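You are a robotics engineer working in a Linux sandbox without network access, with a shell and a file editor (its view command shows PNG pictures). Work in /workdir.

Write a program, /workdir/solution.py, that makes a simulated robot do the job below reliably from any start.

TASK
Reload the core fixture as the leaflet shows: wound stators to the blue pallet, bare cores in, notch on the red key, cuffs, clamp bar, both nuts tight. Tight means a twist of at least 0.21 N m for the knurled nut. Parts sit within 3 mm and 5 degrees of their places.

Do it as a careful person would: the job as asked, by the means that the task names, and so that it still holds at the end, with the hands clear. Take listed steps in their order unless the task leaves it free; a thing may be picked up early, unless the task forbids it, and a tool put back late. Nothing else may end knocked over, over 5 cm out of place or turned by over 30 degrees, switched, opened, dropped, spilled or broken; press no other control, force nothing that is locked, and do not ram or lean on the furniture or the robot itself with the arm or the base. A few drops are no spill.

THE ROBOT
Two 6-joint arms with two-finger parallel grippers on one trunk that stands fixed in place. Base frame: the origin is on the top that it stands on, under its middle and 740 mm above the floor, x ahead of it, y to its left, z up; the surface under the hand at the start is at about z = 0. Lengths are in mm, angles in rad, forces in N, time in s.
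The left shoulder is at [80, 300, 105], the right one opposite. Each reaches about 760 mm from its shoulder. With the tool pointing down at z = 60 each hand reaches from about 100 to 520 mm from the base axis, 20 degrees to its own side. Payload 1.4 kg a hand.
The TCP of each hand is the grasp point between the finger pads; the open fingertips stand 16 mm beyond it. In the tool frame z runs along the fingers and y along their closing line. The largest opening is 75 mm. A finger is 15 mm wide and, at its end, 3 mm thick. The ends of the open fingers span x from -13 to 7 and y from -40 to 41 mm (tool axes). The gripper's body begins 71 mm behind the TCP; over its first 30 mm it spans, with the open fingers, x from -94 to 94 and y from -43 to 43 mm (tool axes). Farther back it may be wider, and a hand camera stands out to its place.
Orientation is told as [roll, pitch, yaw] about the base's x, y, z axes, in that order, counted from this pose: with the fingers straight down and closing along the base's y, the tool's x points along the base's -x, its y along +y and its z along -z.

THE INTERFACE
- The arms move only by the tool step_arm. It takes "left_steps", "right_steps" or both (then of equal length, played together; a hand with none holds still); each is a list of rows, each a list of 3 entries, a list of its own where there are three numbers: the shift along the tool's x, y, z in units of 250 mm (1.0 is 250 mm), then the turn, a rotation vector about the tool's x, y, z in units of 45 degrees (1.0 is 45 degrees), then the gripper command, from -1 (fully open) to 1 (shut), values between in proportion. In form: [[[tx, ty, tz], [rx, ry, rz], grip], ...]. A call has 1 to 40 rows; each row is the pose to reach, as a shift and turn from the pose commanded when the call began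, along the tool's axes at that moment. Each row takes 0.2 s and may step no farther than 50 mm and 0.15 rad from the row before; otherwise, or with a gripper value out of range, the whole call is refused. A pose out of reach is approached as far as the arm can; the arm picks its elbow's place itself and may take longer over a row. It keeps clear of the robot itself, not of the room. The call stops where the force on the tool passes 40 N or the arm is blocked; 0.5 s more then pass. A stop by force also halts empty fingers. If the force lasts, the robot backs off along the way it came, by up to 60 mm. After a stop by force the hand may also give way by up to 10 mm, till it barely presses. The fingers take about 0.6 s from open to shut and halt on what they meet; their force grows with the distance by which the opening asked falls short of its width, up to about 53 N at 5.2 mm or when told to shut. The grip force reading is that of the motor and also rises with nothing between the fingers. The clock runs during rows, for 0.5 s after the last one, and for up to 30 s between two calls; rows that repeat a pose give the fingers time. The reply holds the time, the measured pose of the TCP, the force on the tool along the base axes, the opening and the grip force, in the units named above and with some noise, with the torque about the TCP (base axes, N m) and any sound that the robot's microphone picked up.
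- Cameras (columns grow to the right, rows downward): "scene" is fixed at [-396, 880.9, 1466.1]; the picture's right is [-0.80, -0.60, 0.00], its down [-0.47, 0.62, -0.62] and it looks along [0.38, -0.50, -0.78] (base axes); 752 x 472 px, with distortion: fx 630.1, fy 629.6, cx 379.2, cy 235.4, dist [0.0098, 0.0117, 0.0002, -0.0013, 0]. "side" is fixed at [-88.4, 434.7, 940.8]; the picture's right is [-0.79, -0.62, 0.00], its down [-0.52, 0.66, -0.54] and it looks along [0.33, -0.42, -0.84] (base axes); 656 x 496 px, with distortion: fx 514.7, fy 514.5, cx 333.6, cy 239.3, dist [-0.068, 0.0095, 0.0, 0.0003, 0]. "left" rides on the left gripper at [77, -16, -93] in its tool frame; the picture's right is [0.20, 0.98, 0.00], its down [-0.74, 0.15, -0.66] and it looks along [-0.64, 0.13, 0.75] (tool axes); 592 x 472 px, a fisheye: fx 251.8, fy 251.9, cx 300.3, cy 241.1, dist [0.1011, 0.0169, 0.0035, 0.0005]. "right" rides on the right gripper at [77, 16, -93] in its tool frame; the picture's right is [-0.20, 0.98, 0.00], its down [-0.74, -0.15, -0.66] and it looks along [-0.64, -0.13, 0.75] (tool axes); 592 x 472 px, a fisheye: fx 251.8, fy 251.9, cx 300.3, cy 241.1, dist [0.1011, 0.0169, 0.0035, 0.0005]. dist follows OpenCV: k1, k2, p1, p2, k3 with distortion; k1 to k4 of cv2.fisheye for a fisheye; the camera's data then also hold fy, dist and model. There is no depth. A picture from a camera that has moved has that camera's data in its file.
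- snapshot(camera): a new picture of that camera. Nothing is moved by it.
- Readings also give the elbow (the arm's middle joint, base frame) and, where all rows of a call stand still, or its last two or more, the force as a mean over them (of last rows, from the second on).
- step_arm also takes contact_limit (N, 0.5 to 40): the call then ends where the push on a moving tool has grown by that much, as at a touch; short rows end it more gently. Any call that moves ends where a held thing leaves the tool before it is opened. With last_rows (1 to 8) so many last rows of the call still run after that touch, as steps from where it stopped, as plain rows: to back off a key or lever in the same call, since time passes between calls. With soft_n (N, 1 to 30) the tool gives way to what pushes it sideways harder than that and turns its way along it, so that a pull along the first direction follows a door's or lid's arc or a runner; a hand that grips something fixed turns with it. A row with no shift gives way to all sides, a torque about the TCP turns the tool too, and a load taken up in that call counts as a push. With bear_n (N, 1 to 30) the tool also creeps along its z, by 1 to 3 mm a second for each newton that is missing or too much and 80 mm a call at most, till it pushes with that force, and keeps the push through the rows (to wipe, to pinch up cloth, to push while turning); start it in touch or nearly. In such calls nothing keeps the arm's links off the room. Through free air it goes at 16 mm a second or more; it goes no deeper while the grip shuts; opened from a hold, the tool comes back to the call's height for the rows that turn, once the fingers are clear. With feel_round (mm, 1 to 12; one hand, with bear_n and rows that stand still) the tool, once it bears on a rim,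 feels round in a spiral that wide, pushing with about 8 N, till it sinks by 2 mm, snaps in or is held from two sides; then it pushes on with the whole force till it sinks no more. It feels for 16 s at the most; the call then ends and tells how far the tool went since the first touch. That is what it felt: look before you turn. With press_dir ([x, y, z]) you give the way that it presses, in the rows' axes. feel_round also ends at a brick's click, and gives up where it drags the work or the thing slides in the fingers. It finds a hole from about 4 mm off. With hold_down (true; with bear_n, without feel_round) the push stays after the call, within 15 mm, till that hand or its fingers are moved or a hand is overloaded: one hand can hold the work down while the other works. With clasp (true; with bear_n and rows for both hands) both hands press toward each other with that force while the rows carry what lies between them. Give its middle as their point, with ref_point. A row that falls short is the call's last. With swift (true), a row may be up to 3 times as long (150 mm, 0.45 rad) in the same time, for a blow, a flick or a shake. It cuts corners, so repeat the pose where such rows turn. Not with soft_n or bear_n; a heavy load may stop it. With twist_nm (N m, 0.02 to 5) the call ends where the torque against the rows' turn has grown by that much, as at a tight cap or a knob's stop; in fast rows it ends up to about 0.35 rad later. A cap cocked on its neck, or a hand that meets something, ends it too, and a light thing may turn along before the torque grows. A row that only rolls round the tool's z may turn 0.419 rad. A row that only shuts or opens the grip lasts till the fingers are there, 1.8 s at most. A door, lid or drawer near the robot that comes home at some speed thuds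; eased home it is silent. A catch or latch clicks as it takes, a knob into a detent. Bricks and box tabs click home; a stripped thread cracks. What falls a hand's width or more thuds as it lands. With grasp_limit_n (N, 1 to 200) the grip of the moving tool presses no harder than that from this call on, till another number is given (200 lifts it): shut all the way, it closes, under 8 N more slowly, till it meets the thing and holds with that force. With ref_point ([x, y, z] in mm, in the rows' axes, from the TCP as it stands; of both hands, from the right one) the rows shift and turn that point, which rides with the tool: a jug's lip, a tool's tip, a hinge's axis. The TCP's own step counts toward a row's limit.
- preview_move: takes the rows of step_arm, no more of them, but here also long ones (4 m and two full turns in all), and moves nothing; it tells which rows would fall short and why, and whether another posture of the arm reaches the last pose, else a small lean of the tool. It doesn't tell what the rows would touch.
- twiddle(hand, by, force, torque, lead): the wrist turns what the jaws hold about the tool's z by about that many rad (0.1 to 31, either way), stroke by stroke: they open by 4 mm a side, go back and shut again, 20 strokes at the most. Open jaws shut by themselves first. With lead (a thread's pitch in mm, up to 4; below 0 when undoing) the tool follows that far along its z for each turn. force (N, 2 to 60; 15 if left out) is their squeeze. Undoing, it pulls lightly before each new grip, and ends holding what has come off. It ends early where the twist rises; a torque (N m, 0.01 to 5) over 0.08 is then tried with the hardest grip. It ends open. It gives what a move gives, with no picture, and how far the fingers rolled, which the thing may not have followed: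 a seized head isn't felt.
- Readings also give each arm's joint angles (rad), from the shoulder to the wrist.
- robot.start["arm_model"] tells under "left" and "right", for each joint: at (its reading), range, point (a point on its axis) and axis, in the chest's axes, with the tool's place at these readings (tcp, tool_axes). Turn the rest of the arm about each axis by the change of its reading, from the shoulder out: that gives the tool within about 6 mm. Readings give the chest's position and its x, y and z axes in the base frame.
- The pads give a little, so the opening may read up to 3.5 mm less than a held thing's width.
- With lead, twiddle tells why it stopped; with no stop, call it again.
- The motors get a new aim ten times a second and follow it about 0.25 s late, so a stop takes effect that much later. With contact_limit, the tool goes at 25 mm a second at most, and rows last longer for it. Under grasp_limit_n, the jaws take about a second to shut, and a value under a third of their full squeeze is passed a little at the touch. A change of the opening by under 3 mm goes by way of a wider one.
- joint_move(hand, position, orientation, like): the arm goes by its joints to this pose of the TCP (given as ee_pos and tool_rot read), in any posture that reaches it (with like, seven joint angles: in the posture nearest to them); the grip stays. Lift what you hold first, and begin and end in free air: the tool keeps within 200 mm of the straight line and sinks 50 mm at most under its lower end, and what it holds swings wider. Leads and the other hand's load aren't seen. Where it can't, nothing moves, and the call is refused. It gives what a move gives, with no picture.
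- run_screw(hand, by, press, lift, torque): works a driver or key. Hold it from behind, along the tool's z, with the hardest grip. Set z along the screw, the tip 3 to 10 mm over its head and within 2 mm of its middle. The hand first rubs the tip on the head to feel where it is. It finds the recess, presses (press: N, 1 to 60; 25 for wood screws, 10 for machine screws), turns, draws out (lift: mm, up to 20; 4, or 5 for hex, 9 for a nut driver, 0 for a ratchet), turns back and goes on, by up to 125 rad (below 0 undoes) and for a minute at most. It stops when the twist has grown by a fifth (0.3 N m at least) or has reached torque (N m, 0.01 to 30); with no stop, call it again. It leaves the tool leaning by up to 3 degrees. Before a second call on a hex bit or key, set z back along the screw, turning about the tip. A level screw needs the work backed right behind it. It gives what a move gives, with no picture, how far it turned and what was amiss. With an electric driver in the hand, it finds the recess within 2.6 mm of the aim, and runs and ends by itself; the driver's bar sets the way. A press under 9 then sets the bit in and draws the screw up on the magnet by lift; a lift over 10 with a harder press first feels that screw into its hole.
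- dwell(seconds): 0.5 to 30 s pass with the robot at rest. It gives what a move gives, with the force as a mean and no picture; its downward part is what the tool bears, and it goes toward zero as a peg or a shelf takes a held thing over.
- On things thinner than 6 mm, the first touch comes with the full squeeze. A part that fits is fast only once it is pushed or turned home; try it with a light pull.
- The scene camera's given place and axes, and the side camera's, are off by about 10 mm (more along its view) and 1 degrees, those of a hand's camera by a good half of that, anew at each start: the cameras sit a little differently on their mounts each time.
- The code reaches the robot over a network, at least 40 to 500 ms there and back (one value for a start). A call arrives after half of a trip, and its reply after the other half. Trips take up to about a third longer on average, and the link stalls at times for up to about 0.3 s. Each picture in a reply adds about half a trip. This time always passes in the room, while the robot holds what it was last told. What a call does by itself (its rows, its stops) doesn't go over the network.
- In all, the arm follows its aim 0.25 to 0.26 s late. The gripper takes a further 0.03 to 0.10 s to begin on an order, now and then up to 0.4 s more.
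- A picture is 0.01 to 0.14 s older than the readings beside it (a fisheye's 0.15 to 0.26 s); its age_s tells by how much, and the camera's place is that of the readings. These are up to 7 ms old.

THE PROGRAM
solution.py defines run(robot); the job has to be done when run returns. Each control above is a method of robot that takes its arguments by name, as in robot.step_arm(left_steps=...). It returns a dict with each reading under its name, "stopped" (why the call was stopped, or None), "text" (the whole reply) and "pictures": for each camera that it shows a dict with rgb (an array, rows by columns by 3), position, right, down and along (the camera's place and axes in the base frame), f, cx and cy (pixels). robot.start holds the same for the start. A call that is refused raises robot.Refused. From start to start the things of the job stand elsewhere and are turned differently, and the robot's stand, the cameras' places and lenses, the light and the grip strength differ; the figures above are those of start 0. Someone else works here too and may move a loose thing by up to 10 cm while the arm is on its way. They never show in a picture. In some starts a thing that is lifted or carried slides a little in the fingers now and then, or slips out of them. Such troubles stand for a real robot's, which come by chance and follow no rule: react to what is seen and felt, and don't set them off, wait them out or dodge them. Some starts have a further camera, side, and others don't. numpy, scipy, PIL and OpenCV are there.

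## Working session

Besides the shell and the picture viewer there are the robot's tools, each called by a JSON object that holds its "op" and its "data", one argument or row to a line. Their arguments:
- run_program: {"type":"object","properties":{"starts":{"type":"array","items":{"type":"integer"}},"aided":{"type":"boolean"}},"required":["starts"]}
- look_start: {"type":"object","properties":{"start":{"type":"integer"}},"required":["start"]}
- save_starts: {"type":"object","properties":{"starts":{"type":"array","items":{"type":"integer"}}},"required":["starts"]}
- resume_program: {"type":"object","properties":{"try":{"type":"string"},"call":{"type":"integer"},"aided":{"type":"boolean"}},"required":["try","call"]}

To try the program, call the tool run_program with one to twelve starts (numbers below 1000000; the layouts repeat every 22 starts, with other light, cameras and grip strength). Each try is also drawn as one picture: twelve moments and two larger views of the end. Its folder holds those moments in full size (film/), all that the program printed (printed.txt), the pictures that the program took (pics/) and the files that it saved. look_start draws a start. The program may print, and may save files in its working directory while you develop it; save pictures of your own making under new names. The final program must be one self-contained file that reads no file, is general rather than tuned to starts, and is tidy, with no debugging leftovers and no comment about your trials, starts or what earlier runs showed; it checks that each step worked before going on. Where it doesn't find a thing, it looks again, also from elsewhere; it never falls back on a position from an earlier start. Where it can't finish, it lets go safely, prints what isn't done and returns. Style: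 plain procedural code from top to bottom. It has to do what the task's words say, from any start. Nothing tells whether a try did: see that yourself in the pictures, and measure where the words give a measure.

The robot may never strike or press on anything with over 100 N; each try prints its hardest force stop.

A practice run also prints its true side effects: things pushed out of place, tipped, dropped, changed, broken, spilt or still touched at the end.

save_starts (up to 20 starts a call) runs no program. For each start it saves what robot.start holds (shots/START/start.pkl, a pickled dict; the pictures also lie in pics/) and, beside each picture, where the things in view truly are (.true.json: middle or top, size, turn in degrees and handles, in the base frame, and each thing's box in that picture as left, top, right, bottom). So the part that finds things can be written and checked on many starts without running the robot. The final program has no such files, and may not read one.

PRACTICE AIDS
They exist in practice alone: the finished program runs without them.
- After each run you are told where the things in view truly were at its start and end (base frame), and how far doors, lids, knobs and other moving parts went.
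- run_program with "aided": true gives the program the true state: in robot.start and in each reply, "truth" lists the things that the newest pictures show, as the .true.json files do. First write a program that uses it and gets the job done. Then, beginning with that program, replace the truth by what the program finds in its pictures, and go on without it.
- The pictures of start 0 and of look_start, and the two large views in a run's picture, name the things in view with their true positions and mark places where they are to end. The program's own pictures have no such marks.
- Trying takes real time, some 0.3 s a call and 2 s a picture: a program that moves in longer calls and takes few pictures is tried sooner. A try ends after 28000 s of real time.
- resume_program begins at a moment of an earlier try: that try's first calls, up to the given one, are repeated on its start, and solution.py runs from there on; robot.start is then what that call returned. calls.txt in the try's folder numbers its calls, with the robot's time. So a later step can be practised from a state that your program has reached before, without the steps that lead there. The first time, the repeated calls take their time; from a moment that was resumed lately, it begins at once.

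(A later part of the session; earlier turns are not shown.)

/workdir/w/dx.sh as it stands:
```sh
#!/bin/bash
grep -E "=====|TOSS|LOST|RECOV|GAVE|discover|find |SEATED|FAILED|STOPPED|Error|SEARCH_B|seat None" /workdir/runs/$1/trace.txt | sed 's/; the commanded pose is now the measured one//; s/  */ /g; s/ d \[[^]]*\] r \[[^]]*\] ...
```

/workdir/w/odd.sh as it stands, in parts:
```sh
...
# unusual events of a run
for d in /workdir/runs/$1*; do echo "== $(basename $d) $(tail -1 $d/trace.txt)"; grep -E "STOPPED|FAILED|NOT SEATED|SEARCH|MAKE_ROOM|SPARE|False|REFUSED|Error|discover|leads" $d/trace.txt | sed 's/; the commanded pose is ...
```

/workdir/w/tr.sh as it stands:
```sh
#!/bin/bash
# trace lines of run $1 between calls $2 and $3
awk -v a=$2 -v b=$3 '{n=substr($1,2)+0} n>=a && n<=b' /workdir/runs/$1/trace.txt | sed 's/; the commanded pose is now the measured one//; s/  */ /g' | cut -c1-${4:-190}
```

{"op": "run_program", "data": {
  "starts": [286,287,289,290,291,292,295,296,297,300,306,307],
  "aided": true
}}

```text
start 286: the program ran to its end; ended at 1148 s after 379 calls; force stops 0; side effects: none; picture: runs/023_start286/film.png
truly, at the start (base frame, mm): small wound stator middle [166.0, -111.0, 25.0], turned 169.0 degrees; small bare core middle [286.0, 208.0, 17.0], turned -22.0 degrees; nylon cuff middle [326.0, 52.0, 9.0], turned -103.0 degrees; small wound stator middle [342.0, -258.0, 29.0], turned 70.0 degrees; small bare core middle [95.0, 128.0, 13.0], turned -107.0 degrees; nylon cuff middle [334.0, -27.0, 9.0], turned 13.0 degrees; small wound stator middle [466.0, -348.0, 25.0], turned 11.0 degrees; small bare core middle [474.0, 251.0, 13.0], turned -158.0 degrees; nylon cuff middle [345.0, -202.0, 9.0], turned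 145.0 degrees; small wound stator middle [350.0, -143.0, 25.0], turned -112.0 degrees; small bare core middle [189.0, 341.0, 13.0], turned 109.0 degrees; nylon cuff middle [151.0, -11.0, 9.0], turned -58.0 degrees; clamp bar middle [431.0, -88.0, 16.0], turned -88.0 degrees; knurled nut middle [189.0, -289.0, 9.0], turned 167.0 degrees; knurled nut middle [512.0, -359.0, 9.0], turned 128.0 degrees; mandrel nut middle [390.0, 445.0, 12.0], turned -90.0 degrees
truly, at the end (base frame, mm): small wound stator middle [241.0, -316.0, 35.0], turned 28.0 degrees; small bare core middle [245.0, 46.0, 43.0], turned -90.0 degrees; nylon cuff middle [245.0, -122.0, 57.0], turned -5.0 degrees; small wound stator middle [319.0, -316.0, 35.0], turned 34.0 degrees; small bare core middle [245.0, -206.0, 43.0], turned -90.0 degrees; nylon cuff middle [245.0, 46.0, 57.0], turned -82.0 degrees; small wound stator middle [319.0, -394.0, 35.0], turned -31.0 degrees; small bare core middle [245.0, -122.0, 43.0], turned -90.0 degrees; nylon cuff middle [245.0, -206.0, 57.0], turned 74.0 degrees; small wound stator middle [241.0, -394.0, 35.0], turned -48.0 degrees; small bare core middle [245.0, -38.0, 43.0], turned -90.0 degrees; nylon cuff middle [245.0, -38.0, 57.0], turned -63.0 degrees; clamp bar middle [245.0, -80.0, 82.0], turned -90.0 degrees; knurled nut middle [245.0, 4.0, 83.0], turned 5.0 degrees; yellow pole middle [239.0, 535.0, 25.0], turned 180.0 degrees; blue pole middle [307.0, 473.0, 25.0], turned 180.0 degrees
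The fixture is reloaded.

start 287: the program ran to its end; ended at 1183 s after 402 calls; force stops 0; side effects: none; picture: runs/023_start287/film.png
truly, at the start (base frame, mm): small wound stator middle [161.0, 182.0, 29.0], turned 17.0 degrees; small bare core middle [258.0, 179.0, 17.0], turned -74.0 degrees; nylon cuff middle [154.0, -17.0, 9.0], turned 104.0 degrees; small wound stator middle [319.0, -127.0, 25.0], turned -121.0 degrees; small bare core middle [336.0, 50.0, 13.0], turned 98.0 degrees; nylon cuff middle [333.0, -33.0, 9.0], turned -99.0 degrees; small wound stator middle [381.0, -368.0, 29.0], turned -105.0 degrees; small bare core middle [473.0, 235.0, 13.0], turned -161.0 degrees; nylon cuff middle [482.0, 147.0, 9.0], turned -37.0 degrees; small wound stator middle [308.0, -31.0, 41.0], turned 6.0 degrees; small bare core middle [283.0, 264.0, 17.0], turned 22.0 degrees; nylon cuff middle [375.0, -292.0, 9.0], turned -106.0 degrees; clamp bar middle [430.0, -80.0, 16.0], turned -90.0 degrees; knurled nut middle [297.0, -267.0, 9.0], turned -12.0 degrees; knurled nut middle [359.0, -206.0, 9.0], turned 128.0 degrees; mandrel nut middle [390.0, 445.0, 12.0], turned -90.0 degrees
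truly, at the end (base frame, mm): small wound stator middle [319.0, -316.0, 35.0], turned -154.0 degrees; small bare core middle [245.0, -122.0, 43.0], turned -90.0 degrees; nylon cuff middle [245.0, -122.0, 57.0], turned 92.0 degrees; small wound stator middle [241.0, -316.0, 35.0], turned 119.0 degrees; small bare core middle [245.0, -206.0, 43.0], turned -90.0 degrees; nylon cuff middle [245.0, -38.0, 57.0], turned -23.0 degrees; small wound stator middle [318.0, -394.0, 35.0], turned -154.0 degrees; small bare core middle [245.0, -38.0, 43.0], turned -90.0 degrees; nylon cuff middle [244.0, 46.0, 57.0], turned 146.0 degrees; small wound stator middle [241.0, -394.0, 35.0], turned 14.0 degrees; small bare core middle [245.0, 46.0, 43.0], turned -90.0 degrees; nylon cuff middle [245.0, -206.0, 57.0], turned 166.0 degrees; clamp bar middle [245.0, -80.0, 82.0], turned -90.0 degrees; knurled nut middle [245.0, 4.0, 83.0], turned 179.0 degrees; knurled nut middle [245.0, -164.0, 83.0], turned 169.0 degrees; blue pole middle [239.0, 473.0, 25.0], turned 180.0 degrees
The fixture is reloaded.

start 289: the program ran to its end; ended at 1181 s after 425 calls; force stops 0; side effects: none; picture: runs/023_start289/film.png
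truly, at the start (base frame, mm): small wound stator middle [297.0, 266.0, 29.0], turned -144.0 degrees; small bare core middle [429.0, 185.0, 13.0], turned 101.0 degrees; nylon cuff middle [325.0, 55.0, 9.0], turned -85.0 degrees; small wound stator middle [412.0, -292.0, 31.0], turned 82.0 degrees; small bare core middle [405.0, 280.0, 13.0], turned -5.0 degrees; nylon cuff middle [320.0, -103.0, 9.0], turned -107.0 degrees; small wound stator middle [325.0, 50.0, 42.0], turned -57.0 degrees; small bare core middle [168.0, 1.0, 13.0], turned -139.0 degrees; nylon cuff middle [177.0, -266.0, 9.0], turned -145.0 degrees; small wound stator middle [438.0, -417.0, 25.0], turned 167.0 degrees; small bare core middle [51.0, 118.0, 13.0], turned 55.0 degrees; nylon cuff middle [454.0, -309.0, 13.0], turned 37.0 degrees; clamp bar middle [448.0, -68.0, 16.0], turned -86.0 degrees; knurled nut middle [352.0, -24.0, 9.0], turned 128.0 degrees; knurled nut middle [362.0, -170.0, 9.0], turned 176.0 degrees; grey core tray middle [289.0, 210.0, 7.0], turned -90.0 degrees
truly, at the end (base frame, mm): small wound stator middle [241.0, -315.0, 35.0], turned 106.0 degrees; small bare core middle [245.0, -122.0, 43.0], turned -90.0 degrees; nylon cuff middle [245.0, 46.0, 57.0], turned -176.0 degrees; small wound stator middle [319.0, -316.0, 35.0], turned 128.0 degrees; small bare core middle [245.0, 46.0, 43.0], turned -90.0 degrees; nylon cuff middle [245.0, -122.0, 57.0], turned -17.0 degrees; small wound stator middle [241.0, -394.0, 35.0], turned 12.0 degrees; small bare core middle [245.0, -38.0, 43.0], turned -91.0 degrees; nylon cuff middle [245.0, -38.0, 57.0], turned -13.0 degrees; small wound stator middle [319.0, -394.0, 35.0], turned 86.0 degrees; small bare core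 middle [245.0, -206.0, 43.0], turned -90.0 degrees; nylon cuff middle [245.0, -206.0, 57.0], turned -23.0 degrees; clamp bar middle [245.0, -80.0, 82.0], turned -90.0 degrees; knurled nut middle [245.0, 4.0, 83.0], turned 124.0 degrees; knurled nut middle [245.0, -164.0, 83.0], turned -135.0 degrees; blue pole middle [239.0, 473.0, 25.0], turned 180.0 degrees
The fixture is reloaded.

start 290: the program ran to its end; ended at 1049 s after 376 calls; force stops 0; side effects: none; picture: runs/023_start290/film.png
truly, at the start (base frame, mm): small wound stator middle [101.0, -12.0, 25.0], turned -119.0 degrees; small bare core middle [347.0, 29.0, 13.0], turned 104.0 degrees; nylon cuff middle [444.0, 185.0, 9.0], turned 102.0 degrees; small wound stator middle [306.0, -93.0, 31.0], turned -174.0 degrees; small bare core middle [267.0, 170.0, 17.0], turned 178.0 degrees; nylon cuff middle [348.0, -44.0, 9.0], turned 17.0 degrees; small wound stator middle [403.0, -312.0, 25.0], turned -153.0 degrees; small bare core middle [69.0, 145.0, 13.0], turned 84.0 degrees; nylon cuff middle [128.0, -62.0, 9.0], turned 78.0 degrees; small wound stator middle [503.0, -352.0, 25.0], turned 65.0 degrees; small bare core middle [207.0, 339.0, 13.0], turned -15.0 degrees; nylon cuff middle [322.0, -186.0, 9.0], turned -108.0 degrees; clamp bar middle [446.0, -93.0, 16.0], turned -89.0 degrees; knurled nut middle [138.0, -219.0, 9.0], turned 120.0 degrees; knurled nut middle [379.0, -445.0, 9.0], turned 161.0 degrees; mandrel nut middle [390.0, 445.0, 12.0], turned -90.0 degrees
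truly, at the end (base frame, mm): small wound stator middle [241.0, -316.0, 35.0], turned 31.0 degrees; small bare core middle [245.0, -206.0, 43.0], turned -90.0 degrees; nylon cuff middle [245.0, 46.0, 57.0], turned 98.0 degrees; small wound stator middle [241.0, -394.0, 35.0], turned 55.0 degrees; small bare core middle [245.0, -122.0, 43.0], turned -90.0 degrees; nylon cuff middle [245.0, -38.0, 57.0], turned 151.0 degrees; small wound stator middle [319.0, -316.0, 35.0], turned -107.0 degrees; small bare core middle [245.0, 46.0, 43.0], turned -89.0 degrees; nylon cuff middle [245.0, -122.0, 57.0], turned 144.0 degrees; small wound stator middle [319.0, -394.0, 35.0], turned -176.0 degrees; small bare core middle [245.0, -38.0, 43.0], turned -90.0 degrees; nylon cuff middle [245.0, -206.0, 57.0], turned 174.0 degrees; clamp bar middle [245.0, -80.0, 82.0], turned 90.0 degrees; knurled nut middle [245.0, 4.0, 83.0], turned -99.0 degrees; knurled nut middle [245.0, -164.0, 83.0], turned -11.0 degrees; blue pole middle [239.0, 473.0, 25.0], turned 180.0 degrees
The fixture is reloaded.

start 291: the program ran to its end; ended at 1209 s after 418 calls; force stops 0; side effects: none; picture: runs/023_start291/film.png
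truly, at the start (base frame, mm): small wound stator middle [163.0, 426.0, 25.0], turned -95.0 degrees; small bare core middle [133.0, 184.0, 13.0], turned 175.0 degrees; nylon cuff middle [358.0, 98.0, 9.0], turned -91.0 degrees; small wound stator middle [319.0, 319.0, 29.0], turned -116.0 degrees; small bare core middle [425.0, 434.0, 13.0], turned 160.0 degrees; nylon cuff middle [74.0, -77.0, 9.0], turned -8.0 degrees; small wound stator middle [435.0, -196.0, 25.0], turned 118.0 degrees; small bare core middle [280.0, 466.0, 13.0], turned 161.0 degrees; nylon cuff middle [316.0, -29.0, 9.0], turned 124.0 degrees; small wound stator middle [315.0, 65.0, 34.0], turned 15.0 degrees; small bare core middle [437.0, 266.0, 13.0], turned -69.0 degrees; nylon cuff middle [343.0, -115.0, 9.0], turned -96.0 degrees; clamp bar middle [438.0, 26.0, 16.0], turned -86.0 degrees; knurled nut middle [371.0, -286.0, 9.0], turned -71.0 degrees; knurled nut middle [524.0, -251.0, 9.0], turned -98.0 degrees; grey core tray middle [288.0, 300.0, 7.0], turned -90.0 degrees
truly, at the end (base frame, mm): small wound stator middle [319.0, -216.0, 35.0], turned -113.0 degrees; small bare core middle [245.0, -106.0, 43.0], turned -90.0 degrees; nylon cuff middle [245.0, 62.0, 57.0], turned 165.0 degrees; small wound stator middle [241.0, -216.0, 35.0], turned -12.0 degrees; small bare core middle [245.0, 62.0, 43.0], turned -90.0 degrees; nylon cuff middle [245.0, 146.0, 57.0], turned -88.0 degrees; small wound stator middle [241.0, -294.0, 35.0], turned -50.0 degrees; small bare core middle [245.0, 146.0, 43.0], turned -90.0 degrees; nylon cuff middle [245.0, -22.0, 57.0], turned -149.0 degrees; small wound stator middle [319.0, -294.0, 35.0], turned 38.0 degrees; small bare core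 middle [245.0, -22.0, 43.0], turned -90.0 degrees; nylon cuff middle [245.0, -106.0, 57.0], turned -113.0 degrees; clamp bar middle [245.0, 21.0, 82.0], turned -90.0 degrees; knurled nut middle [245.0, 104.0, 83.0], turned 175.0 degrees; knurled nut middle [245.0, -64.0, 83.0], turned 125.0 degrees; blue pole middle [239.0, 573.0, 25.0], turned 180.0 degrees
The fixture is reloaded.

start 292: the program ran to its end; ended at 1190 s after 394 calls; force stops 0; side effects: none; picture: runs/023_start292/film.png
truly, at the start (base frame, mm): small wound stator middle [166.0, -3.0, 25.0], turned -146.0 degrees; small bare core middle [421.0, 315.0, 13.0], turned 172.0 degrees; nylon cuff middle [346.0, 97.0, 9.0], turned -148.0 degrees; small wound stator middle [297.0, -26.0, 38.0], turned -82.0 degrees; small bare core middle [405.0, 210.0, 13.0], turned -15.0 degrees; nylon cuff middle [316.0, 4.0, 11.0], turned -93.0 degrees; small wound stator middle [310.0, -117.0, 30.0], turned 101.0 degrees; small bare core middle [82.0, 90.0, 13.0], turned -4.0 degrees; nylon cuff middle [349.0, -183.0, 9.0], turned -28.0 degrees; small wound stator middle [420.0, -295.0, 25.0], turned -42.0 degrees; small bare core middle [250.0, 388.0, 13.0], turned -114.0 degrees; nylon cuff middle [258.0, -445.0, 9.0], turned 124.0 degrees; clamp bar middle [467.0, -36.0, 16.0], turned -85.0 degrees; knurled nut middle [609.0, -236.0, 9.0], turned -113.0 degrees; knurled nut middle [143.0, -118.0, 9.0], turned -62.0 degrees; grey core tray middle [233.0, 272.0, 7.0], turned -89.0 degrees
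truly, at the end (base frame, mm): small wound stator middle [241.0, -344.0, 35.0], turned -167.0 degrees; small bare core middle [245.0, -72.0, 43.0], turned -90.0 degrees; nylon cuff middle [245.0, 96.0, 57.0], turned 101.0 degrees; small wound stator middle [319.0, -344.0, 35.0], turned -40.0 degrees; small bare core middle [245.0, 96.0, 43.0], turned -90.0 degrees; nylon cuff middle [244.0, 12.0, 57.0], turned 162.0 degrees; small wound stator middle [319.0, -266.0, 35.0], turned 151.0 degrees; small bare core middle [245.0, -156.0, 43.0], turned -90.0 degrees; nylon cuff middle [245.0, -156.0, 57.0], turned 101.0 degrees; small wound stator middle [241.0, -266.0, 35.0], turned 2.0 degrees; small bare core middle [245.0, 12.0, 43.0], turned -90.0 degrees; nylon cuff middle [245.0, -72.0, 57.0], turned -103.0 degrees; clamp bar middle [245.0, -29.0, 82.0], turned -90.0 degrees; knurled nut middle [245.0, -114.0, 83.0], turned -15.0 degrees; knurled nut middle [245.0, 54.0, 83.0], turned 172.0 degrees; blue pole middle [239.0, 523.0, 25.0], turned 180.0 degrees
The fixture is reloaded.

start 295: the program ran to its end; ended at 1282 s after 472 calls; force stops 0; side effects: none; picture: runs/023_start295/film.png
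truly, at the start (base frame, mm): small wound stator middle [130.0, -4.0, 30.0], turned 105.0 degrees; small bare core middle [89.0, 468.0, 13.0], turned 142.0 degrees; nylon cuff middle [434.0, 374.0, 9.0], turned 140.0 degrees; small wound stator middle [298.0, -13.0, 25.0], turned 153.0 degrees; small bare core middle [454.0, 281.0, 13.0], turned -179.0 degrees; nylon cuff middle [284.0, 136.0, 9.0], turned 110.0 degrees; small wound stator middle [299.0, 292.0, 34.0], turned 135.0 degrees; small bare core middle [21.0, 127.0, 13.0], turned 107.0 degrees; nylon cuff middle [406.0, -266.0, 9.0], turned -43.0 degrees; small wound stator middle [378.0, -151.0, 25.0], turned -115.0 degrees; small bare core middle [180.0, 300.0, 17.0], turned 143.0 degrees; nylon cuff middle [107.0, 82.0, 9.0], turned -117.0 degrees; clamp bar middle [380.0, 70.0, 16.0], turned -90.0 degrees; knurled nut middle [132.0, -61.0, 9.0], turned 139.0 degrees; knurled nut middle [284.0, -90.0, 9.0], turned -44.0 degrees; grey core tray middle [236.0, 350.0, 7.0], turned -90.0 degrees
truly, at the end (base frame, mm): small wound stator middle [269.0, -244.0, 35.0], turned 2.0 degrees; small bare core middle [195.0, 112.0, 43.0], turned -89.0 degrees; nylon cuff middle [195.0, 196.0, 57.0], turned -156.0 degrees; small wound stator middle [191.0, -244.0, 35.0], turned 87.0 degrees; small bare core middle [195.0, 28.0, 43.0], turned -91.0 degrees; nylon cuff middle [195.0, 112.0, 57.0], turned -34.0 degrees; small wound stator middle [191.0, -166.0, 35.0], turned 134.0 degrees; small bare core middle [195.0, 196.0, 43.0], turned -90.0 degrees; nylon cuff middle [195.0, -56.0, 57.0], turned 141.0 degrees; small wound stator middle [269.0, -166.0, 35.0], turned 146.0 degrees; small bare core middle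 [195.0, -56.0, 43.0], turned -90.0 degrees; nylon cuff middle [195.0, 28.0, 57.0], turned 171.0 degrees; clamp bar middle [195.0, 71.0, 82.0], turned -90.0 degrees; knurled nut middle [195.0, 154.0, 83.0], turned 21.0 degrees; knurled nut middle [195.0, -14.0, 83.0], turned 73.0 degrees; blue pole middle [257.0, 623.0, 25.0], turned 180.0 degrees
The fixture is reloaded.

start 296: the program ran to its end; ended at 1168 s after 393 calls; force stops 0; side effects: none; picture: runs/023_start296/film.png
truly, at the start (base frame, mm): small wound stator middle [310.0, -80.0, 30.0], turned 100.0 degrees; small bare core middle [131.0, 188.0, 13.0], turned 119.0 degrees; nylon cuff middle [342.0, -173.0, 9.0], turned -78.0 degrees; small wound stator middle [147.0, 81.0, 25.0], turned 136.0 degrees; small bare core middle [245.0, 43.0, 17.0], turned -61.0 degrees; nylon cuff middle [465.0, 111.0, 9.0], turned -138.0 degrees; small wound stator middle [336.0, -280.0, 31.0], turned -12.0 degrees; small bare core middle [97.0, -101.0, 13.0], turned -63.0 degrees; nylon cuff middle [354.0, -324.0, 12.0], turned -64.0 degrees; small wound stator middle [379.0, -464.0, 29.0], turned 17.0 degrees; small bare core middle [144.0, -9.0, 13.0], turned -156.0 degrees; nylon cuff middle [164.0, -219.0, 9.0], turned -78.0 degrees; clamp bar middle [446.0, -193.0, 16.0], turned -88.0 degrees; knurled nut middle [424.0, -428.0, 9.0], turned -105.0 degrees; knurled nut middle [315.0, -240.0, 9.0], turned 8.0 degrees; mandrel nut middle [390.0, 345.0, 12.0], turned -90.0 degrees
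truly, at the end (base frame, mm): small wound stator middle [241.0, -494.0, 35.0], turned 57.0 degrees; small bare core middle [245.0, -222.0, 43.0], turned -90.0 degrees; nylon cuff middle [245.0, -138.0, 57.0], turned 72.0 degrees; small wound stator middle [319.0, -416.0, 35.0], turned 97.0 degrees; small bare core middle [245.0, -54.0, 43.0], turned -90.0 degrees; nylon cuff middle [245.0, -54.0, 57.0], turned -127.0 degrees; small wound stator middle [241.0, -416.0, 35.0], turned -116.0 degrees; small bare core middle [245.0, -306.0, 43.0], turned -90.0 degrees; nylon cuff middle [245.0, -306.0, 57.0], turned -87.0 degrees; small wound stator middle [319.0, -494.0, 35.0], turned -24.0 degrees; small bare core middle [245.0, -138.0, 43.0], turned -89.0 degrees; nylon cuff middle [245.0, -222.0, 57.0], turned 14.0 degrees; clamp bar middle [245.0, -181.0, 82.0], turned -90.0 degrees; knurled nut middle [245.0, -96.0, 83.0], turned 124.0 degrees; knurled nut middle [245.0, -264.0, 83.0], turned 131.0 degrees; red pole middle [239.0, 497.0, 25.0], turned 180.0 degrees
The fixture is reloaded.

start 297: the program ran to its end; ended at 1288 s after 399 calls; force stops 0; side effects: none; picture: runs/023_start297/film.png
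truly, at the start (base frame, mm): small wound stator middle [188.0, 514.0, 25.0], turned -3.0 degrees; small bare core middle [354.0, 472.0, 17.0], turned 113.0 degrees; nylon cuff middle [333.0, 232.0, 9.0], turned 34.0 degrees; small wound stator middle [339.0, 164.0, 25.0], turned -135.0 degrees; small bare core middle [433.0, 307.0, 13.0], turned 67.0 degrees; nylon cuff middle [154.0, 285.0, 9.0], turned 72.0 degrees; small wound stator middle [378.0, -10.0, 25.0], turned 10.0 degrees; small bare core middle [136.0, 186.0, 13.0], turned 161.0 degrees; nylon cuff middle [173.0, 90.0, 9.0], turned -144.0 degrees; small wound stator middle [156.0, -27.0, 25.0], turned 112.0 degrees; small bare core middle [256.0, 432.0, 17.0], turned 67.0 degrees; nylon cuff middle [349.0, -57.0, 9.0], turned -143.0 degrees; clamp bar middle [469.0, 72.0, 16.0], turned -93.0 degrees; knurled nut middle [427.0, -249.0, 9.0], turned -20.0 degrees; knurled nut middle [573.0, -110.0, 9.0], turned -111.0 degrees; grey core tray middle [312.0, 449.0, 7.0], turned -91.0 degrees
truly, at the end (base frame, mm): small wound stator middle [241.0, -116.0, 35.0], turned 42.0 degrees; small bare core middle [245.0, 162.0, 43.0], turned -90.0 degrees; nylon cuff middle [245.0, 162.0, 57.0], turned -40.0 degrees; small wound stator middle [319.0, -117.0, 35.0], turned -34.0 degrees; small bare core middle [245.0, 78.0, 43.0], turned -90.0 degrees; nylon cuff middle [245.0, 245.0, 57.0], turned 126.0 degrees; small wound stator middle [319.0, -194.0, 35.0], turned 66.0 degrees; small bare core middle [245.0, 246.0, 43.0], turned -90.0 degrees; nylon cuff middle [245.0, 78.0, 57.0], turned -66.0 degrees; small wound stator middle [241.0, -194.0, 35.0], turned 50.0 degrees; small bare core middle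 [245.0, -6.0, 43.0], turned -89.0 degrees; nylon cuff middle [245.0, -6.0, 57.0], turned -124.0 degrees; clamp bar middle [245.0, 120.0, 82.0], turned -90.0 degrees; knurled nut middle [245.0, 36.0, 83.0], turned 141.0 degrees; knurled nut middle [245.0, 204.0, 83.0], turned 16.0 degrees; grey core tray middle [312.0, 449.0, 7.0], turned -91.0 degrees
The fixture is reloaded.

start 300: the program ran to its end; ended at 1228 s after 382 calls; force stops 0; side effects: none; picture: runs/023_start300/film.png
truly, at the start (base frame, mm): small wound stator middle [316.0, -145.0, 32.0], turned 75.0 degrees; small bare core middle [441.0, 26.0, 13.0], turned 114.0 degrees; nylon cuff middle [166.0, -183.0, 9.0], turned -82.0 degrees; small wound stator middle [145.0, 18.0, 25.0], turned 80.0 degrees; small bare core middle [339.0, 215.0, 13.0], turned 117.0 degrees; nylon cuff middle [320.0, -185.0, 13.0], turned -92.0 degrees; small wound stator middle [280.0, -370.0, 38.0], turned -147.0 degrees; small bare core middle [105.0, 114.0, 13.0], turned 74.0 degrees; nylon cuff middle [320.0, -68.0, 9.0], turned 49.0 degrees; small wound stator middle [486.0, -493.0, 33.0], turned 164.0 degrees; small bare core middle [244.0, 47.0, 17.0], turned 153.0 degrees; nylon cuff middle [170.0, -259.0, 9.0], turned -89.0 degrees; clamp bar middle [447.0, -209.0, 16.0], turned -92.0 degrees; knurled nut middle [347.0, -351.0, 9.0], turned -56.0 degrees; knurled nut middle [509.0, -461.0, 9.0], turned -112.0 degrees; mandrel nut middle [390.0, 345.0, 12.0], turned -90.0 degrees
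truly, at the end (base frame, mm): small wound stator middle [319.0, -494.0, 35.0], turned 62.0 degrees; small bare core middle [245.0, -306.0, 43.0], turned -90.0 degrees; nylon cuff middle [245.0, -222.0, 57.0], turned 60.0 degrees; small wound stator middle [241.0, -494.0, 35.0], turned 151.0 degrees; small bare core middle [245.0, -54.0, 43.0], turned -90.0 degrees; nylon cuff middle [245.0, -306.0, 57.0], turned -160.0 degrees; small wound stator middle [319.0, -416.0, 35.0], turned 104.0 degrees; small bare core middle [245.0, -138.0, 43.0], turned -90.0 degrees; nylon cuff middle [245.0, -54.0, 57.0], turned 141.0 degrees; small wound stator middle [241.0, -416.0, 35.0], turned -175.0 degrees; small bare core middle [245.0, -222.0, 43.0], turned -89.0 degrees; nylon cuff middle [245.0, -138.0, 57.0], turned 15.0 degrees; clamp bar middle [244.0, -179.0, 82.0], turned -90.0 degrees; knurled nut middle [245.0, -96.0, 83.0], turned 20.0 degrees; knurled nut middle [245.0, -264.0, 83.0], turned -72.0 degrees; red pole middle [239.0, 497.0, 25.0], turned 180.0 degrees
The fixture is reloaded.

start 306: the program ran to its end; ended at 1291 s after 393 calls; force stops 0; side effects: none; picture: runs/023_start306/film.png
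truly, at the start (base frame, mm): small wound stator middle [308.0, 161.0, 29.0], turned -82.0 degrees; small bare core middle [170.0, 49.0, 13.0], turned -89.0 degrees; nylon cuff middle [349.0, 28.0, 9.0], turned -122.0 degrees; small wound stator middle [319.0, 82.0, 28.0], turned 52.0 degrees; small bare core middle [431.0, 259.0, 13.0], turned -161.0 degrees; nylon cuff middle [435.0, 152.0, 9.0], turned 1.0 degrees; small wound stator middle [356.0, -81.0, 25.0], turned -173.0 degrees; small bare core middle [144.0, 155.0, 13.0], turned -173.0 degrees; nylon cuff middle [83.0, -123.0, 9.0], turned -112.0 degrees; small wound stator middle [328.0, -246.0, 25.0], turned -127.0 degrees; small bare core middle [308.0, 236.0, 17.0], turned 88.0 degrees; nylon cuff middle [545.0, -242.0, 9.0], turned -117.0 degrees; clamp bar middle [446.0, -67.0, 16.0], turned -89.0 degrees; knurled nut middle [316.0, -115.0, 9.0], turned -23.0 degrees; knurled nut middle [405.0, -342.0, 9.0], turned 163.0 degrees; mandrel nut middle [390.0, 445.0, 12.0], turned -90.0 degrees
truly, at the end (base frame, mm): small wound stator middle [241.0, -316.0, 35.0], turned 141.0 degrees; small bare core middle [245.0, -122.0, 43.0], turned -90.0 degrees; nylon cuff middle [245.0, -122.0, 57.0], turned -11.0 degrees; small wound stator middle [241.0, -394.0, 35.0], turned -63.0 degrees; small bare core middle [245.0, 46.0, 43.0], turned -90.0 degrees; nylon cuff middle [245.0, 47.0, 57.0], turned -8.0 degrees; small wound stator middle [319.0, -394.0, 35.0], turned 17.0 degrees; small bare core middle [245.0, -206.0, 43.0], turned -90.0 degrees; nylon cuff middle [245.0, -205.0, 57.0], turned 161.0 degrees; small wound stator middle [319.0, -316.0, 35.0], turned -123.0 degrees; small bare core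 middle [245.0, -38.0, 43.0], turned -90.0 degrees; nylon cuff middle [245.0, -38.0, 57.0], turned -63.0 degrees; clamp bar middle [244.0, -79.0, 82.0], turned -90.0 degrees; knurled nut middle [245.0, -164.0, 83.0], turned 109.0 degrees; knurled nut middle [245.0, 4.0, 83.0], turned -139.0 degrees; blue pole middle [239.0, 473.0, 25.0], turned 180.0 degrees
The fixture is reloaded.

start 307: the program ran to its end; ended at 1190 s after 395 calls; force stops 0; side effects: none; picture: runs/023_start307/film.png
truly, at the start (base frame, mm): small wound stator middle [321.0, -347.0, 25.0], turned -136.0 degrees; small bare core middle [526.0, 127.0, 13.0], turned -55.0 degrees; nylon cuff middle [123.0, -123.0, 9.0], turned 170.0 degrees; small wound stator middle [437.0, 84.0, 25.0], turned 76.0 degrees; small bare core middle [327.0, -53.0, 13.0], turned 120.0 degrees; nylon cuff middle [342.0, -135.0, 9.0], turned -85.0 degrees; small wound stator middle [154.0, -25.0, 25.0], turned -172.0 degrees; small bare core middle [246.0, 92.0, 17.0], turned -80.0 degrees; nylon cuff middle [342.0, -223.0, 9.0], turned 119.0 degrees; small wound stator middle [402.0, -496.0, 25.0], turned 138.0 degrees; small bare core middle [68.0, 147.0, 13.0], turned 32.0 degrees; nylon cuff middle [372.0, -266.0, 9.0], turned -77.0 degrees; clamp bar middle [426.0, -136.0, 16.0], turned -90.0 degrees; knurled nut middle [185.0, -332.0, 9.0], turned 38.0 degrees; knurled nut middle [416.0, -417.0, 9.0], turned -156.0 degrees; mandrel nut middle [390.0, 345.0, 12.0], turned -90.0 degrees
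truly, at the end (base frame, mm): small wound stator middle [319.0, -416.0, 35.0], turned 46.0 degrees; small bare core middle [245.0, -54.0, 43.0], turned -90.0 degrees; nylon cuff middle [245.0, -54.0, 57.0], turned 115.0 degrees; small wound stator middle [241.0, -416.0, 35.0], turned 59.0 degrees; small bare core middle [245.0, -222.0, 43.0], turned -90.0 degrees; nylon cuff middle [245.0, -138.0, 57.0], turned -104.0 degrees; small wound stator middle [241.0, -494.0, 35.0], turned 130.0 degrees; small bare core middle [245.0, -306.0, 43.0], turned -90.0 degrees; nylon cuff middle [245.0, -222.0, 57.0], turned -98.0 degrees; small wound stator middle [319.0, -494.0, 35.0], turned 92.0 degrees; small bare core middle [245.0, -138.0, 43.0], turned -90.0 degrees; nylon cuff middle [245.0, -306.0, 57.0], turned -166.0 degrees; clamp bar middle [245.0, -181.0, 82.0], turned -90.0 degrees; knurled nut middle [245.0, -264.0, 83.0], turned 113.0 degrees; knurled nut middle [245.0, -96.0, 83.0], turned 65.0 degrees; red pole middle [239.0, 497.0, 25.0], turned 180.0 degrees
The fixture is reloaded.
```

```bash
cd /workdir/w; cp -r ../src src_023; grep -h "SEATED nut" ../runs/023_start286/trace.txt; for d in ../runs/023*; do echo "== $(basename $d) $(tail -1 $d/trace.txt)"; grep -E "STOPPED|FAILED|NOT SEATED|SEARCH|MAKE_ROOM|SPARE|False|REFUSED|Error|reach|discover.*\[.*s0" $d/trace.txt | sed 's/; the commanded pose is now the measured one//; s/step_arm stopped in //; s/  */ /g' | cut -c1-150; done; grep -h "SEATED" ../runs/023*/trace.txt | grep -oE "t[0-9]+$" | sort | uniq -c
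```

```text
[302] SEATED nut s0.57 [-0.1 -0.   0. ] [ 0.3 -0.3 -0. ] loc[186. 139.   1.] T[ 245 -164   83] y-142 t0
[378] SEATED nut s0.54 [-0.1  0.4 -0.3] [ 0.8 -0.2  0. ] loc[97. 80.  1.] T[245   4  83] y5 t0
== 023_start286 [379] end 1990s real 135s cpu
== 023_start287 [402] end 2073s real 130s cpu
[310] start_nut False
[319] start_nut False
[328] start_nut False
== 023_start289 [425] end 2027s real 155s cpu
[47] STOPPED row 7 (right hand): the held thing left the tool
[50] PICK FAILED
[189] SEARCH_BENCH
[201] discover cuff [316.5 61. 10.9] t25 y-59 s0.41 T[323 57 9] y-85 t0
== 023_start290 [376] end 1838s real 132s cpu
== 023_start291 [418] end 2043s real 164s cpu
[130] STOPPED row 8 (left hand): the held thing left the tool
[130] BRING FAILED
[132] SEARCH_NEAR
[135] discover core [457.5 413.2 12.2] t0 y-112 s0.64 T[445 427 13] y160 t0
== 023_start292 [394] end 1995s real 157s cpu
[185] find False s0.01 d [0. 0. 0.] r [0. 0. 0.] t0 loc[208. 163. 0.] T[381 166 9] y-140 t0
[185] SEARCH_NEAR
[185] discover cuff [376.1 175. 8.6] t0 y140 s0.76 T[381 166 9] y-140 t0
== 023_start295 [472] end 2178s real 177s cpu
[150] STOPPED row 8 (left hand): the held thing left the tool
[153] PICK FAILED
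[167] PICK FAILED
[214] wobble False [ 0.4 1.3 28. ] r[1 0 1] F [-0.9 -0.6 -1. ] w55.3
[218] wobble False [-0.9 -1.4 30.8] r[0 0 0] F [-0.2 -1.4 -5.5] w55.3
[229] wobble False [ 0.4 0.6 29.8] r[-1 0 0] F [-1. 2.2 -3.9] w55.3
[230] SPARE_GOAL
[237] MAKE_ROOM
== 023_start296 [393] end 2019s real 147s cpu
[128] find False s0.03 d [0. 0. 0.] r [0. 0. 0.] t0 loc[229. 92. 1.] T[ 158 -128 13] y-66 t0
[128] SEARCH_NEAR
[128] discover core [ 155.7 -126.8 11.8] t0 y26 s0.48 T[ 158 -128 13] y-66 t0
== 023_start297 [399] end 2051s real 137s cpu
== 023_start300 [382] end 1994s real 136s cpu
== 023_start306 [393] end 2125s real 149s cpu
== 023_start307 [395] end 2028s real 134s cpu
    180 t0
```

```bash
cd /workdir/w; bash tr.sh 023_start295 140 262 175; bash tr.sh 023_start287 296 345 175
```

```text
[140] step_arm head pan, tilt: [0.449, 1.058]
[141] find True s0.55 d [ 0.5 -0.3 -1.5] r [0. 0. 0.7] t0 loc[234. 133. 0.] T[180 300 17] y143 t0
[141] plan core [191.8 298.2 13.8] t0 y-129 left c8 seat ('core', 3) th0.2 
[142] step_arm head pan, tilt: [0.449, 1.058]
[143] step_arm head pan, tilt: [0.449, 1.058]
[144] step_arm head pan, tilt: [0.449, 1.058]
[145] step_arm head pan, tilt: [0.449, 1.058]
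[146] step_arm head pan, tilt: [0.449, 1.058]
[147] step_arm head pan, tilt: [0.449, 1.058]
[148] step_arm head pan, tilt: [0.449, 1.058]
[148] shut at [-1.6 1.7 0.6]
[149] step_arm head pan, tilt: [0.449, 1.058]
[149] width 55.5
[150] STOPPED step_arm stopped in row 8 (left hand): the held thing left the tool
[150] step_arm head pan, tilt: [0.449, 1.058] | stopped in row 8 (left hand): the held thing left the tool
[151] step_arm head pan, tilt: [0.449, 1.058]
[152] step_arm head pan, tilt: [0.449, 1.058]
[153] find True s0.59 d [3.8 1. 0.1] r [-0. 0. -0.8] t0 loc[225. 133. 1.] T[184 301 17] y142 t0
[153] PICK FAILED
[153] plan core [ 27.1 130. 11.9] t0 y-165 right c12 seat ('core', 0) th0.2 
[154] joint_move head pan, tilt: [0.449, 1.058]
[155] step_arm head pan, tilt: [0.449, 1.058]
[156] joint_move head pan, tilt: [0.449, 1.058]
[157] step_arm head pan, tilt: [0.449, 1.058]
[158] find True s0.63 d [ 0.5 0.5 -0. ] r [ 0. 0. -0.2] t0 loc[55. 19. 0.] T[ 21 127 13] y107 t0
[158] plan core [ 27.6 130.5 11.8] t0 y-165 right c9 seat ('core', 0) th0.1 
[159] step_arm head pan, tilt: [0.449, 1.058]
[160] find True s0.58 d [-2. 0.3 0.3] r [ 0. -0. 0.3] t0 loc[16. 9. 0.] T[ 21 127 13] y107 t0
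[160] plan core [ 25.6 130.8 12.2] t0 y-165 right c7 seat ('core', 0) th0.2 
[161] step_arm head pan, tilt: [0.449, 1.058]
[162] find True s0.63 d [-0.6 -0.6 0.8] r [-0. 0. -1.] t0 loc[48. 28. 0.] T[ 21 127 13] y107 t0
[162] plan core [ 25. 130.3 12.9] t0 y-166 right c7 seat ('core', 0) th0.2 
[163] step_arm head pan, tilt: [0.449, 1.058]
[164] step_arm head pan, tilt: [0.449, 1.058]
[165] step_arm head pan, tilt: [0.449, 1.058]
[166] step_arm head pan, tilt: [0.449, 1.058]
[167] step_arm head pan, tilt: [0.449, 1.058]
[167] PICK FAILED
[168] joint_move head pan, tilt: [0.449, 1.058]
[169] step_arm head pan, tilt: [0.449, 1.058]
[170] joint_move head pan, tilt: [0.449, 1.058]
[171] step_arm head pan, tilt: [0.449, 1.058]
[172] examine 1 [193.4 300.4 15.1] t5 y-130 s0.84 T[184 301 17] y142 t0
[173] step_arm head pan, tilt: [0.449, 1.058]
[174] examine 2 [193.9 299.5 15.2] t3 y-130 s0.60 T[184 301 17] y142 t0
[175] step_arm head pan, tilt: [0.449, 1.058]
[176] step_arm head pan, tilt: [0.449, 1.058]
[177] step_arm head pan, tilt: [0.449, 1.058]
[178] examine 3 [193.9 299.5 15.5] t2 y-130 s0.51 T[184 301 17] y142 t0
[178] INSPECTED core True
[178] plan core [193.9 299.5 15.5] t2 y-130 left c14 seat ('core', 0) th0.5 
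[179] step_arm head pan, tilt: [0.449, 1.058]
[180] step_arm head pan, tilt: [0.449, 1.058]
[181] step_arm head pan, tilt: [0.449, 1.058]
[182] find True s0.65 d [ 0.3 0.4 -1.4] r [ 1.2 -1.6 -0.6] t0 loc[197. 159. 0.] T[184 301 17] y142 t0
[182] plan core [194.3 299.9 14.1] t0 y-130 left c12 seat ('core', 0) th0.5 
[183] step_arm head pan, tilt: [0.449, 1.058]
[184] step_arm head pan, tilt: [0.449, 1.058]
[185] step_arm head pan, tilt: [0.449, 1.058]
[186] step_arm head pan, tilt: [0.449, 1.058]
[186] shut at [-1.5 -1.2 0.3]
[187] step_arm head pan, tilt: [0.449, 1.058]
[187] width 55.3
[188] step_arm head pan, tilt: [0.449, 1.058]
[189] step_arm head pan, tilt: [0.449, 1.058]
[190] hold s0.67 d [-3.6 -0. -0.9] r [-1.6 1.1 3.9] loc[310. 212. 3.] now [-2.7 -2.8 29.1] r[ 0 -1 -5]
[191] step_arm head pan, tilt: [0.449, 1.058]
[192] step_arm head pan, tilt: [0.449, 1.058]
[193] step_arm head pan, tilt: [0.449, 1.058]
[193] wobble True [-0.6 0.1 -0.1] r[ 0 -1 0] F [-1.9 -6.9 0.2] w55.3
[194] step_arm head pan, tilt: [0.449, 1.058]
[195] step_arm head pan, tilt: [0.449, 1.058]
[196] SEATED core s0.70 [-0.1 -0.5 -0.4] [-0.3 -0.7 -0.3] loc[369. 260. 3.] T[195 -56 43] y-90 t0
[197] step_arm head pan, tilt: [0.449, 1.058]
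[198] step_arm head pan, tilt: [0.449, 1.058]
[199] examine 1 [ 26.3 131.3 11.3] t0 y-165 s0.71 T[ 21 127 13] y107 t0
[200] joint_move head pan, tilt: [0.449, 1.058]
[201] step_arm head pan, tilt: [0.449, 1.058]
[202] examine 2 [ 26.5 130.8 12. ] t1 y-164 s0.66 T[ 21 127 13] y107 t0
[203] step_arm head pan, tilt: [0.449, 1.058]
[204] step_arm head pan, tilt: [0.449, 1.058]
[205] examine 3 [ 26.4 130.7 11.8] t1 y-165 s0.63 T[ 21 127 13] y107 t0
[205] INSPECTED core True
[205] plan core [ 26.4 130.7 11.8] t1 y-165 left c18 seat ('core', 3) th0.2 
[206] step_arm head pan, tilt: [0.449, 1.058]
[207] step_arm head pan, tilt: [0.449, 1.058]
[208] find True s0.48 d [ 0.3 -1.9 -0.5] r [0.7 0.5 0.1] t0 loc[252. 129. 3.] T[ 21 127 13] y107 t0
[208] plan core [ 26.7 128.8 11.3] t0 y-165 left c14 seat ('core', 3) th0.2 
[209] step_arm head pan, tilt: [0.449, 1.058]
[210] step_arm head pan, tilt: [0.449, 1.058]
[210] shut at [-1.7 0.1 -0.7]
[211] step_arm head pan, tilt: [0.449, 1.058]
[211] width 55.3
[212] step_arm head pan, tilt: [0.449, 1.058]
[213] step_arm head pan, tilt: [0.449, 1.058]
[214] hold s0.46 d [-0.9 0.2 -1. ] r [-0.1 -0.3 -0.3] loc[154. 109. 0.] now [ 0.4 1.3 28. ] r[1 0 1]
[214] wobble False [ 0.4 1.3 28. ] r[1 0 1] F [-0.9 -0.6 -1. ] w55.3
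[215] step_arm head pan, tilt: [0.449, 1.058]
[216] joint_move head pan, tilt: [0.449, 1.058]
[217] step_arm head pan, tilt: [0.449, 1.058]
[218] hold s0.44 d [-0.9 0.2 -1. ] r [ 0. -0.2 -0.2] loc[153. 106. 1.] now [-0.9 -1.4 30.8] r[0 0 0]
[218] wobble False [-0.9 -1.4 30.8] r[0 0 0] F [-0.2 -1.4 -5.5] w55.3
[219] step_arm head pan, tilt: [0.449, 1.058]
[220] joint_move head pan, tilt: [0.449, 1.058]
[221] step_arm head pan, tilt: [0.449, 1.058]
[222] hold s0.43 d [-0.9 0.2 -0.9] r [-0.1 -0.3 -0.3] loc[156. 105. 2.] now [-1.4 0. 30.8] r[0 0 0]
[223] step_arm head pan, tilt: [0.449, 1.058]
[224] step_arm head pan, tilt: [0.449, 1.058]
[225] step_arm head pan, tilt: [0.449, 1.058]
[225] wobble True [ 0.4 -2.6 6.8] r[-1 0 0] F [-1.5 3. 6.6] w55.3
[226] step_arm head pan, tilt: [0.449, 1.058]
[227] joint_move head pan, tilt: [0.449, 1.058]
[228] step_arm head pan, tilt: [0.449, 1.058]
[229] hold s0.45 d [-0.9 0.2 -1. ] r [ 0.1 0.8 -0.6] loc[157. 107. 0.] now [ 0.4 0.6 29.8] r[-1 0 0]
[229] wobble False [ 0.4 0.6 29.8] r[-1 0 0] F [-1. 2.2 -3.9] w55.3
[230] step_arm head pan, tilt: [0.449, 1.058]
[230] SET_DOWN
[230] SPARE_GOAL
[231] joint_move head pan, tilt: [0.449, 1.058]
[232] step_arm head pan, tilt: [0.449, 1.058]
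[233] hold s0.49 d [-1. 0.2 -0.8] r [-0.1 0.6 -1.3] loc[0. 0. 0.] now [223.3 298.7 6.2] r[1 0 3]
[234] step_arm head pan, tilt: [0.449, 1.058]
[235] step_arm head pan, tilt: [0.449, 1.058]
[236] step_arm head pan, tilt: [0.449, 1.058]
[237] find True s0.62 d [-0.1 -0.3 -1.6] r [-0. -0. -0.2] t0 loc[0. 0. 0.] T[413 498 13] y-89 t0
[237] MAKE_ROOM
[238] joint_move head pan, tilt: [0.449, 1.058]
[239] step_arm head pan, tilt: [0.449, 1.058]
[240] examine 1 [429.6 490.1 11.5] t0 y-1 s0.63 T[413 498 13] y-89 t0
[241] step_arm head pan, tilt: [0.449, 1.058]
[242] examine 2 [429.5 489.8 10.6] t0 y-1 s0.53 T[413 498 13] y-89 t0
[243] step_arm head pan, tilt: [0.449, 1.058]
[244] examine 3 [429.5 490. 11.3] t1 y-1 s0.55 T[413 498 13] y-89 t0
[244] INSPECTED core True
[244] plan core [429.5 490. 11.3] t1 y-1 left c1 seat ('core', 3) th0.0 
[245] step_arm head pan, tilt: [0.449, 1.058]
[246] find True s0.63 d [0.6 0.9 0.5] r [0.9 0.5 1.2] t0 loc[0. 0. 0.] T[413 498 13] y-89 t0
[246] plan core [430.1 490.9 11.8] t0 y-0 left c-4 seat ('core', 3) th0.0 
[247] step_arm head pan, tilt: [0.449, 1.058]
[248] step_arm head pan, tilt: [0.449, 1.058]
[248] shut at [ 0.5 -0.4 0.8]
[249] step_arm head pan, tilt: [0.449, 1.058]
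[249] width 55.3
[250] step_arm head pan, tilt: [0.449, 1.058]
[251] step_arm head pan, tilt: [0.449, 1.058]
[252] hold s0.49 d [1.3 0.1 1.8] r [0.6 0.8 0.2] loc[157. 123. 1.] now [-0.9 -0.1 30.3] r[-1 0 0]
[253] step_arm head pan, tilt: [0.449, 1.058]
[254] step_arm head pan, tilt: [0.449, 1.058]
[255] step_arm head pan, tilt: [0.449, 1.058]
[255] wobble True [ 0.9 0.7 -0.3] r[0 0 0] F [-3.1 1.5 0.6] w55.3
[256] step_arm head pan, tilt: [0.449, 1.058]
[257] step_arm head pan, tilt: [0.449, 1.058]
[258] SEATED core s0.57 [ 0.1 -0.4 0.2] [-1.3 0.7 0.3] loc[164. 136. 1.] T[195 196 43] y-90 t0
[258] plan cuff [111.2 82.5 6.6] t0 y-89 right c4 seat ('cuff', 1) th0.1 
[259] step_arm head pan, tilt: [0.449, 1.058]
[260] joint_move head pan, tilt: [0.449, 1.058]
[261] step_arm head pan, tilt: [0.449, 1.058]
[262] find True s0.55 d [ 0.3 -0.2 2.1] r [ 0. -0. -0.] t0 loc[170. 113. 1.] T[107 82 9] y-117 t0
[262] plan cuff [111.5 82.3 8.7] t0 y-89 right c-2 seat ('cuff', 1) th0.0 
[301] shut at [-2.7 -6.8 4.4]
[302] width 26.6
[305] hold s0.57 d [-9.2 -0.5 4.2] r [ 0.7 -4.1 -0. ] loc[158. 93. 2.] now [-8.9 -2.2 7.8] r[ 3 3 42]
[308] wobble True [ 3. -2.5 7. ] r[ 0 -1 41] F [-0.8 0. 1.6] w26.7
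[309] turn True h3.0 by4.2 [0.1 3.7 7.3] Tz0.05 w26.6 T[246 7 91] y170 t11
[310] turn True h14.0 by0.0 [ 0.2 -1.3 12.7] Tz0.07 w26.6 T[246 1 96] y170 t13
[310] start_nut False
[314] hold s0.59 d [-9.5 -0.7 4.4] r [ 0.7 -4.2 -0. ] loc[179. 116. 1.] now [-0.6 -2. 27.7] r[-1 1 41]
[317] wobble True [ 4.3 -0.3 7.1] r[ 0 -1 41] F [0.1 0.7 1.4] w26.6
[318] turn True h3.0 by4.2 [-0.1 3.1 7.4] Tz0.02 w26.6 T[246 7 92] y170 t11
[319] turn True h14.0 by0.0 [-0.7 -2.2 13.4] Tz0.09 w26.6 T[245 1 97] y170 t13
[319] start_nut False
[323] hold s0.59 d [-9.7 -0.6 4.6] r [ 0.8 -4.4 -0. ] loc[177. 125. 0.] now [ 0.6 1.3 30.1] r[ 0 0 41]
[326] wobble True [ 3.7 -0.7 6.8] r[ 0 -1 41] F [-0.6 -0.5 2. ] w26.6
[327] turn True h3.0 by4.2 [-2.1 4.7 6.5] Tz0.06 w26.6 T[243 9 91] y171 t11
[328] turn True h14.0 by0.0 [-0.6 -1.2 13.7] Tz0.03 w26.1 T[245 3 97] y171 t7
[328] start_nut False
[332] hold s0.58 d [-9.7 -0.4 5.1] r [ 0.8 -4.6 -0. ] loc[179. 130. 0.] now [ 0.6 0.1 31.6] r[ 0 0 41]
[335] wobble True [-0. -1.4 7.4] r[ 0 0 41] F [-1.2 -0.7 2. ] w26.1
[336] turn True h3.0 by4.2 [-1.1 -0.5 7.2] Tz0.05 w26.1 T[245 4 90] y173 t0
[337] turn True h14.0 by0.0 [-0.8 -0.8 8.1] Tz0.06 w26.1 T[245 4 90] y172 t0
[338] turn True h6.0 by0.0 [-0.7 -0.9 7.6] Tz0.02 w26.1 T[245 4 90] y172 t0
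[338] start_nut True
[342] turn True h5.5 by4.0 [-1.6 0.8 4.5] Tz0.06 w26.5 T[245 4 89] y-66 t0
```

```bash
cd /workdir/w; cat build.py; python -m pyflakes sol.py 2>&1 | head; awk 'length>120' sol.py | wc -l;  awk 'length>125' sol.py | wc -l; awk 'length>130' sol.py | wc -l; cat > lint.py <<'E'
import ast,re,collections
src=open('/workdir/w/sol.py').read(); tree=ast.parse(src)
names=collections.Counter(n.id for n in ast.walk(tree) if isinstance(n,ast.Name) and isinstance(n.ctx,ast.Load))
for n in tree.body:
    if isinstance(n,ast.FunctionDef):
        if not names[n.name]: print('unused fn',n.name)
        loads={m.id for m in ast.walk(n) if isinstance(m,ast.Name) and isinstance(m.ctx,ast.Load)}
        for v in {m.id for m in ast.walk(n) if isinstance(m,ast.Name) and isinstance(m.ctx,ast.Store)}|{a.arg for a in n.args.args}:
            if v not in loads and v!='_': print('unused var',n.name,v)
    elif isinstance(n,ast.Assign):
        for m in ast.walk(n):
            if isinstance(m,ast.Name) and isinstance(m.ctx,ast.Store) and not names[m.id]: print('unused const',m.id)
print('no doc:',[n.name for n in tree.body if isinstance(n,ast.FunctionDef) and not ast.get_docstring(n) and n.end_lineno-n.lineno>4])
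print('blank runs',len(re.findall(r'\n{4,}',src)))
E
python lint.py
```

```text
import glob,sys
src=''.join(open(f).read() for f in sorted(glob.glob('/workdir/src/[a-z]_*.py')))
open('/workdir/w/sol.py','w').write(src.rstrip()+'\n')
python3.13: No module named pyflakes
42
9
0
unused const _
unused const _
unused const _
unused const _
unused const _
unused const _
unused const _
unused const _
unused const _
unused const _
unused const _
unused const _
unused const _
unused const _
unused const _
unused const _
unused const _
unused fn run
no doc: ['reset_belief', 'part_merit', 'find_pallet', 'run']
blank runs 0
```

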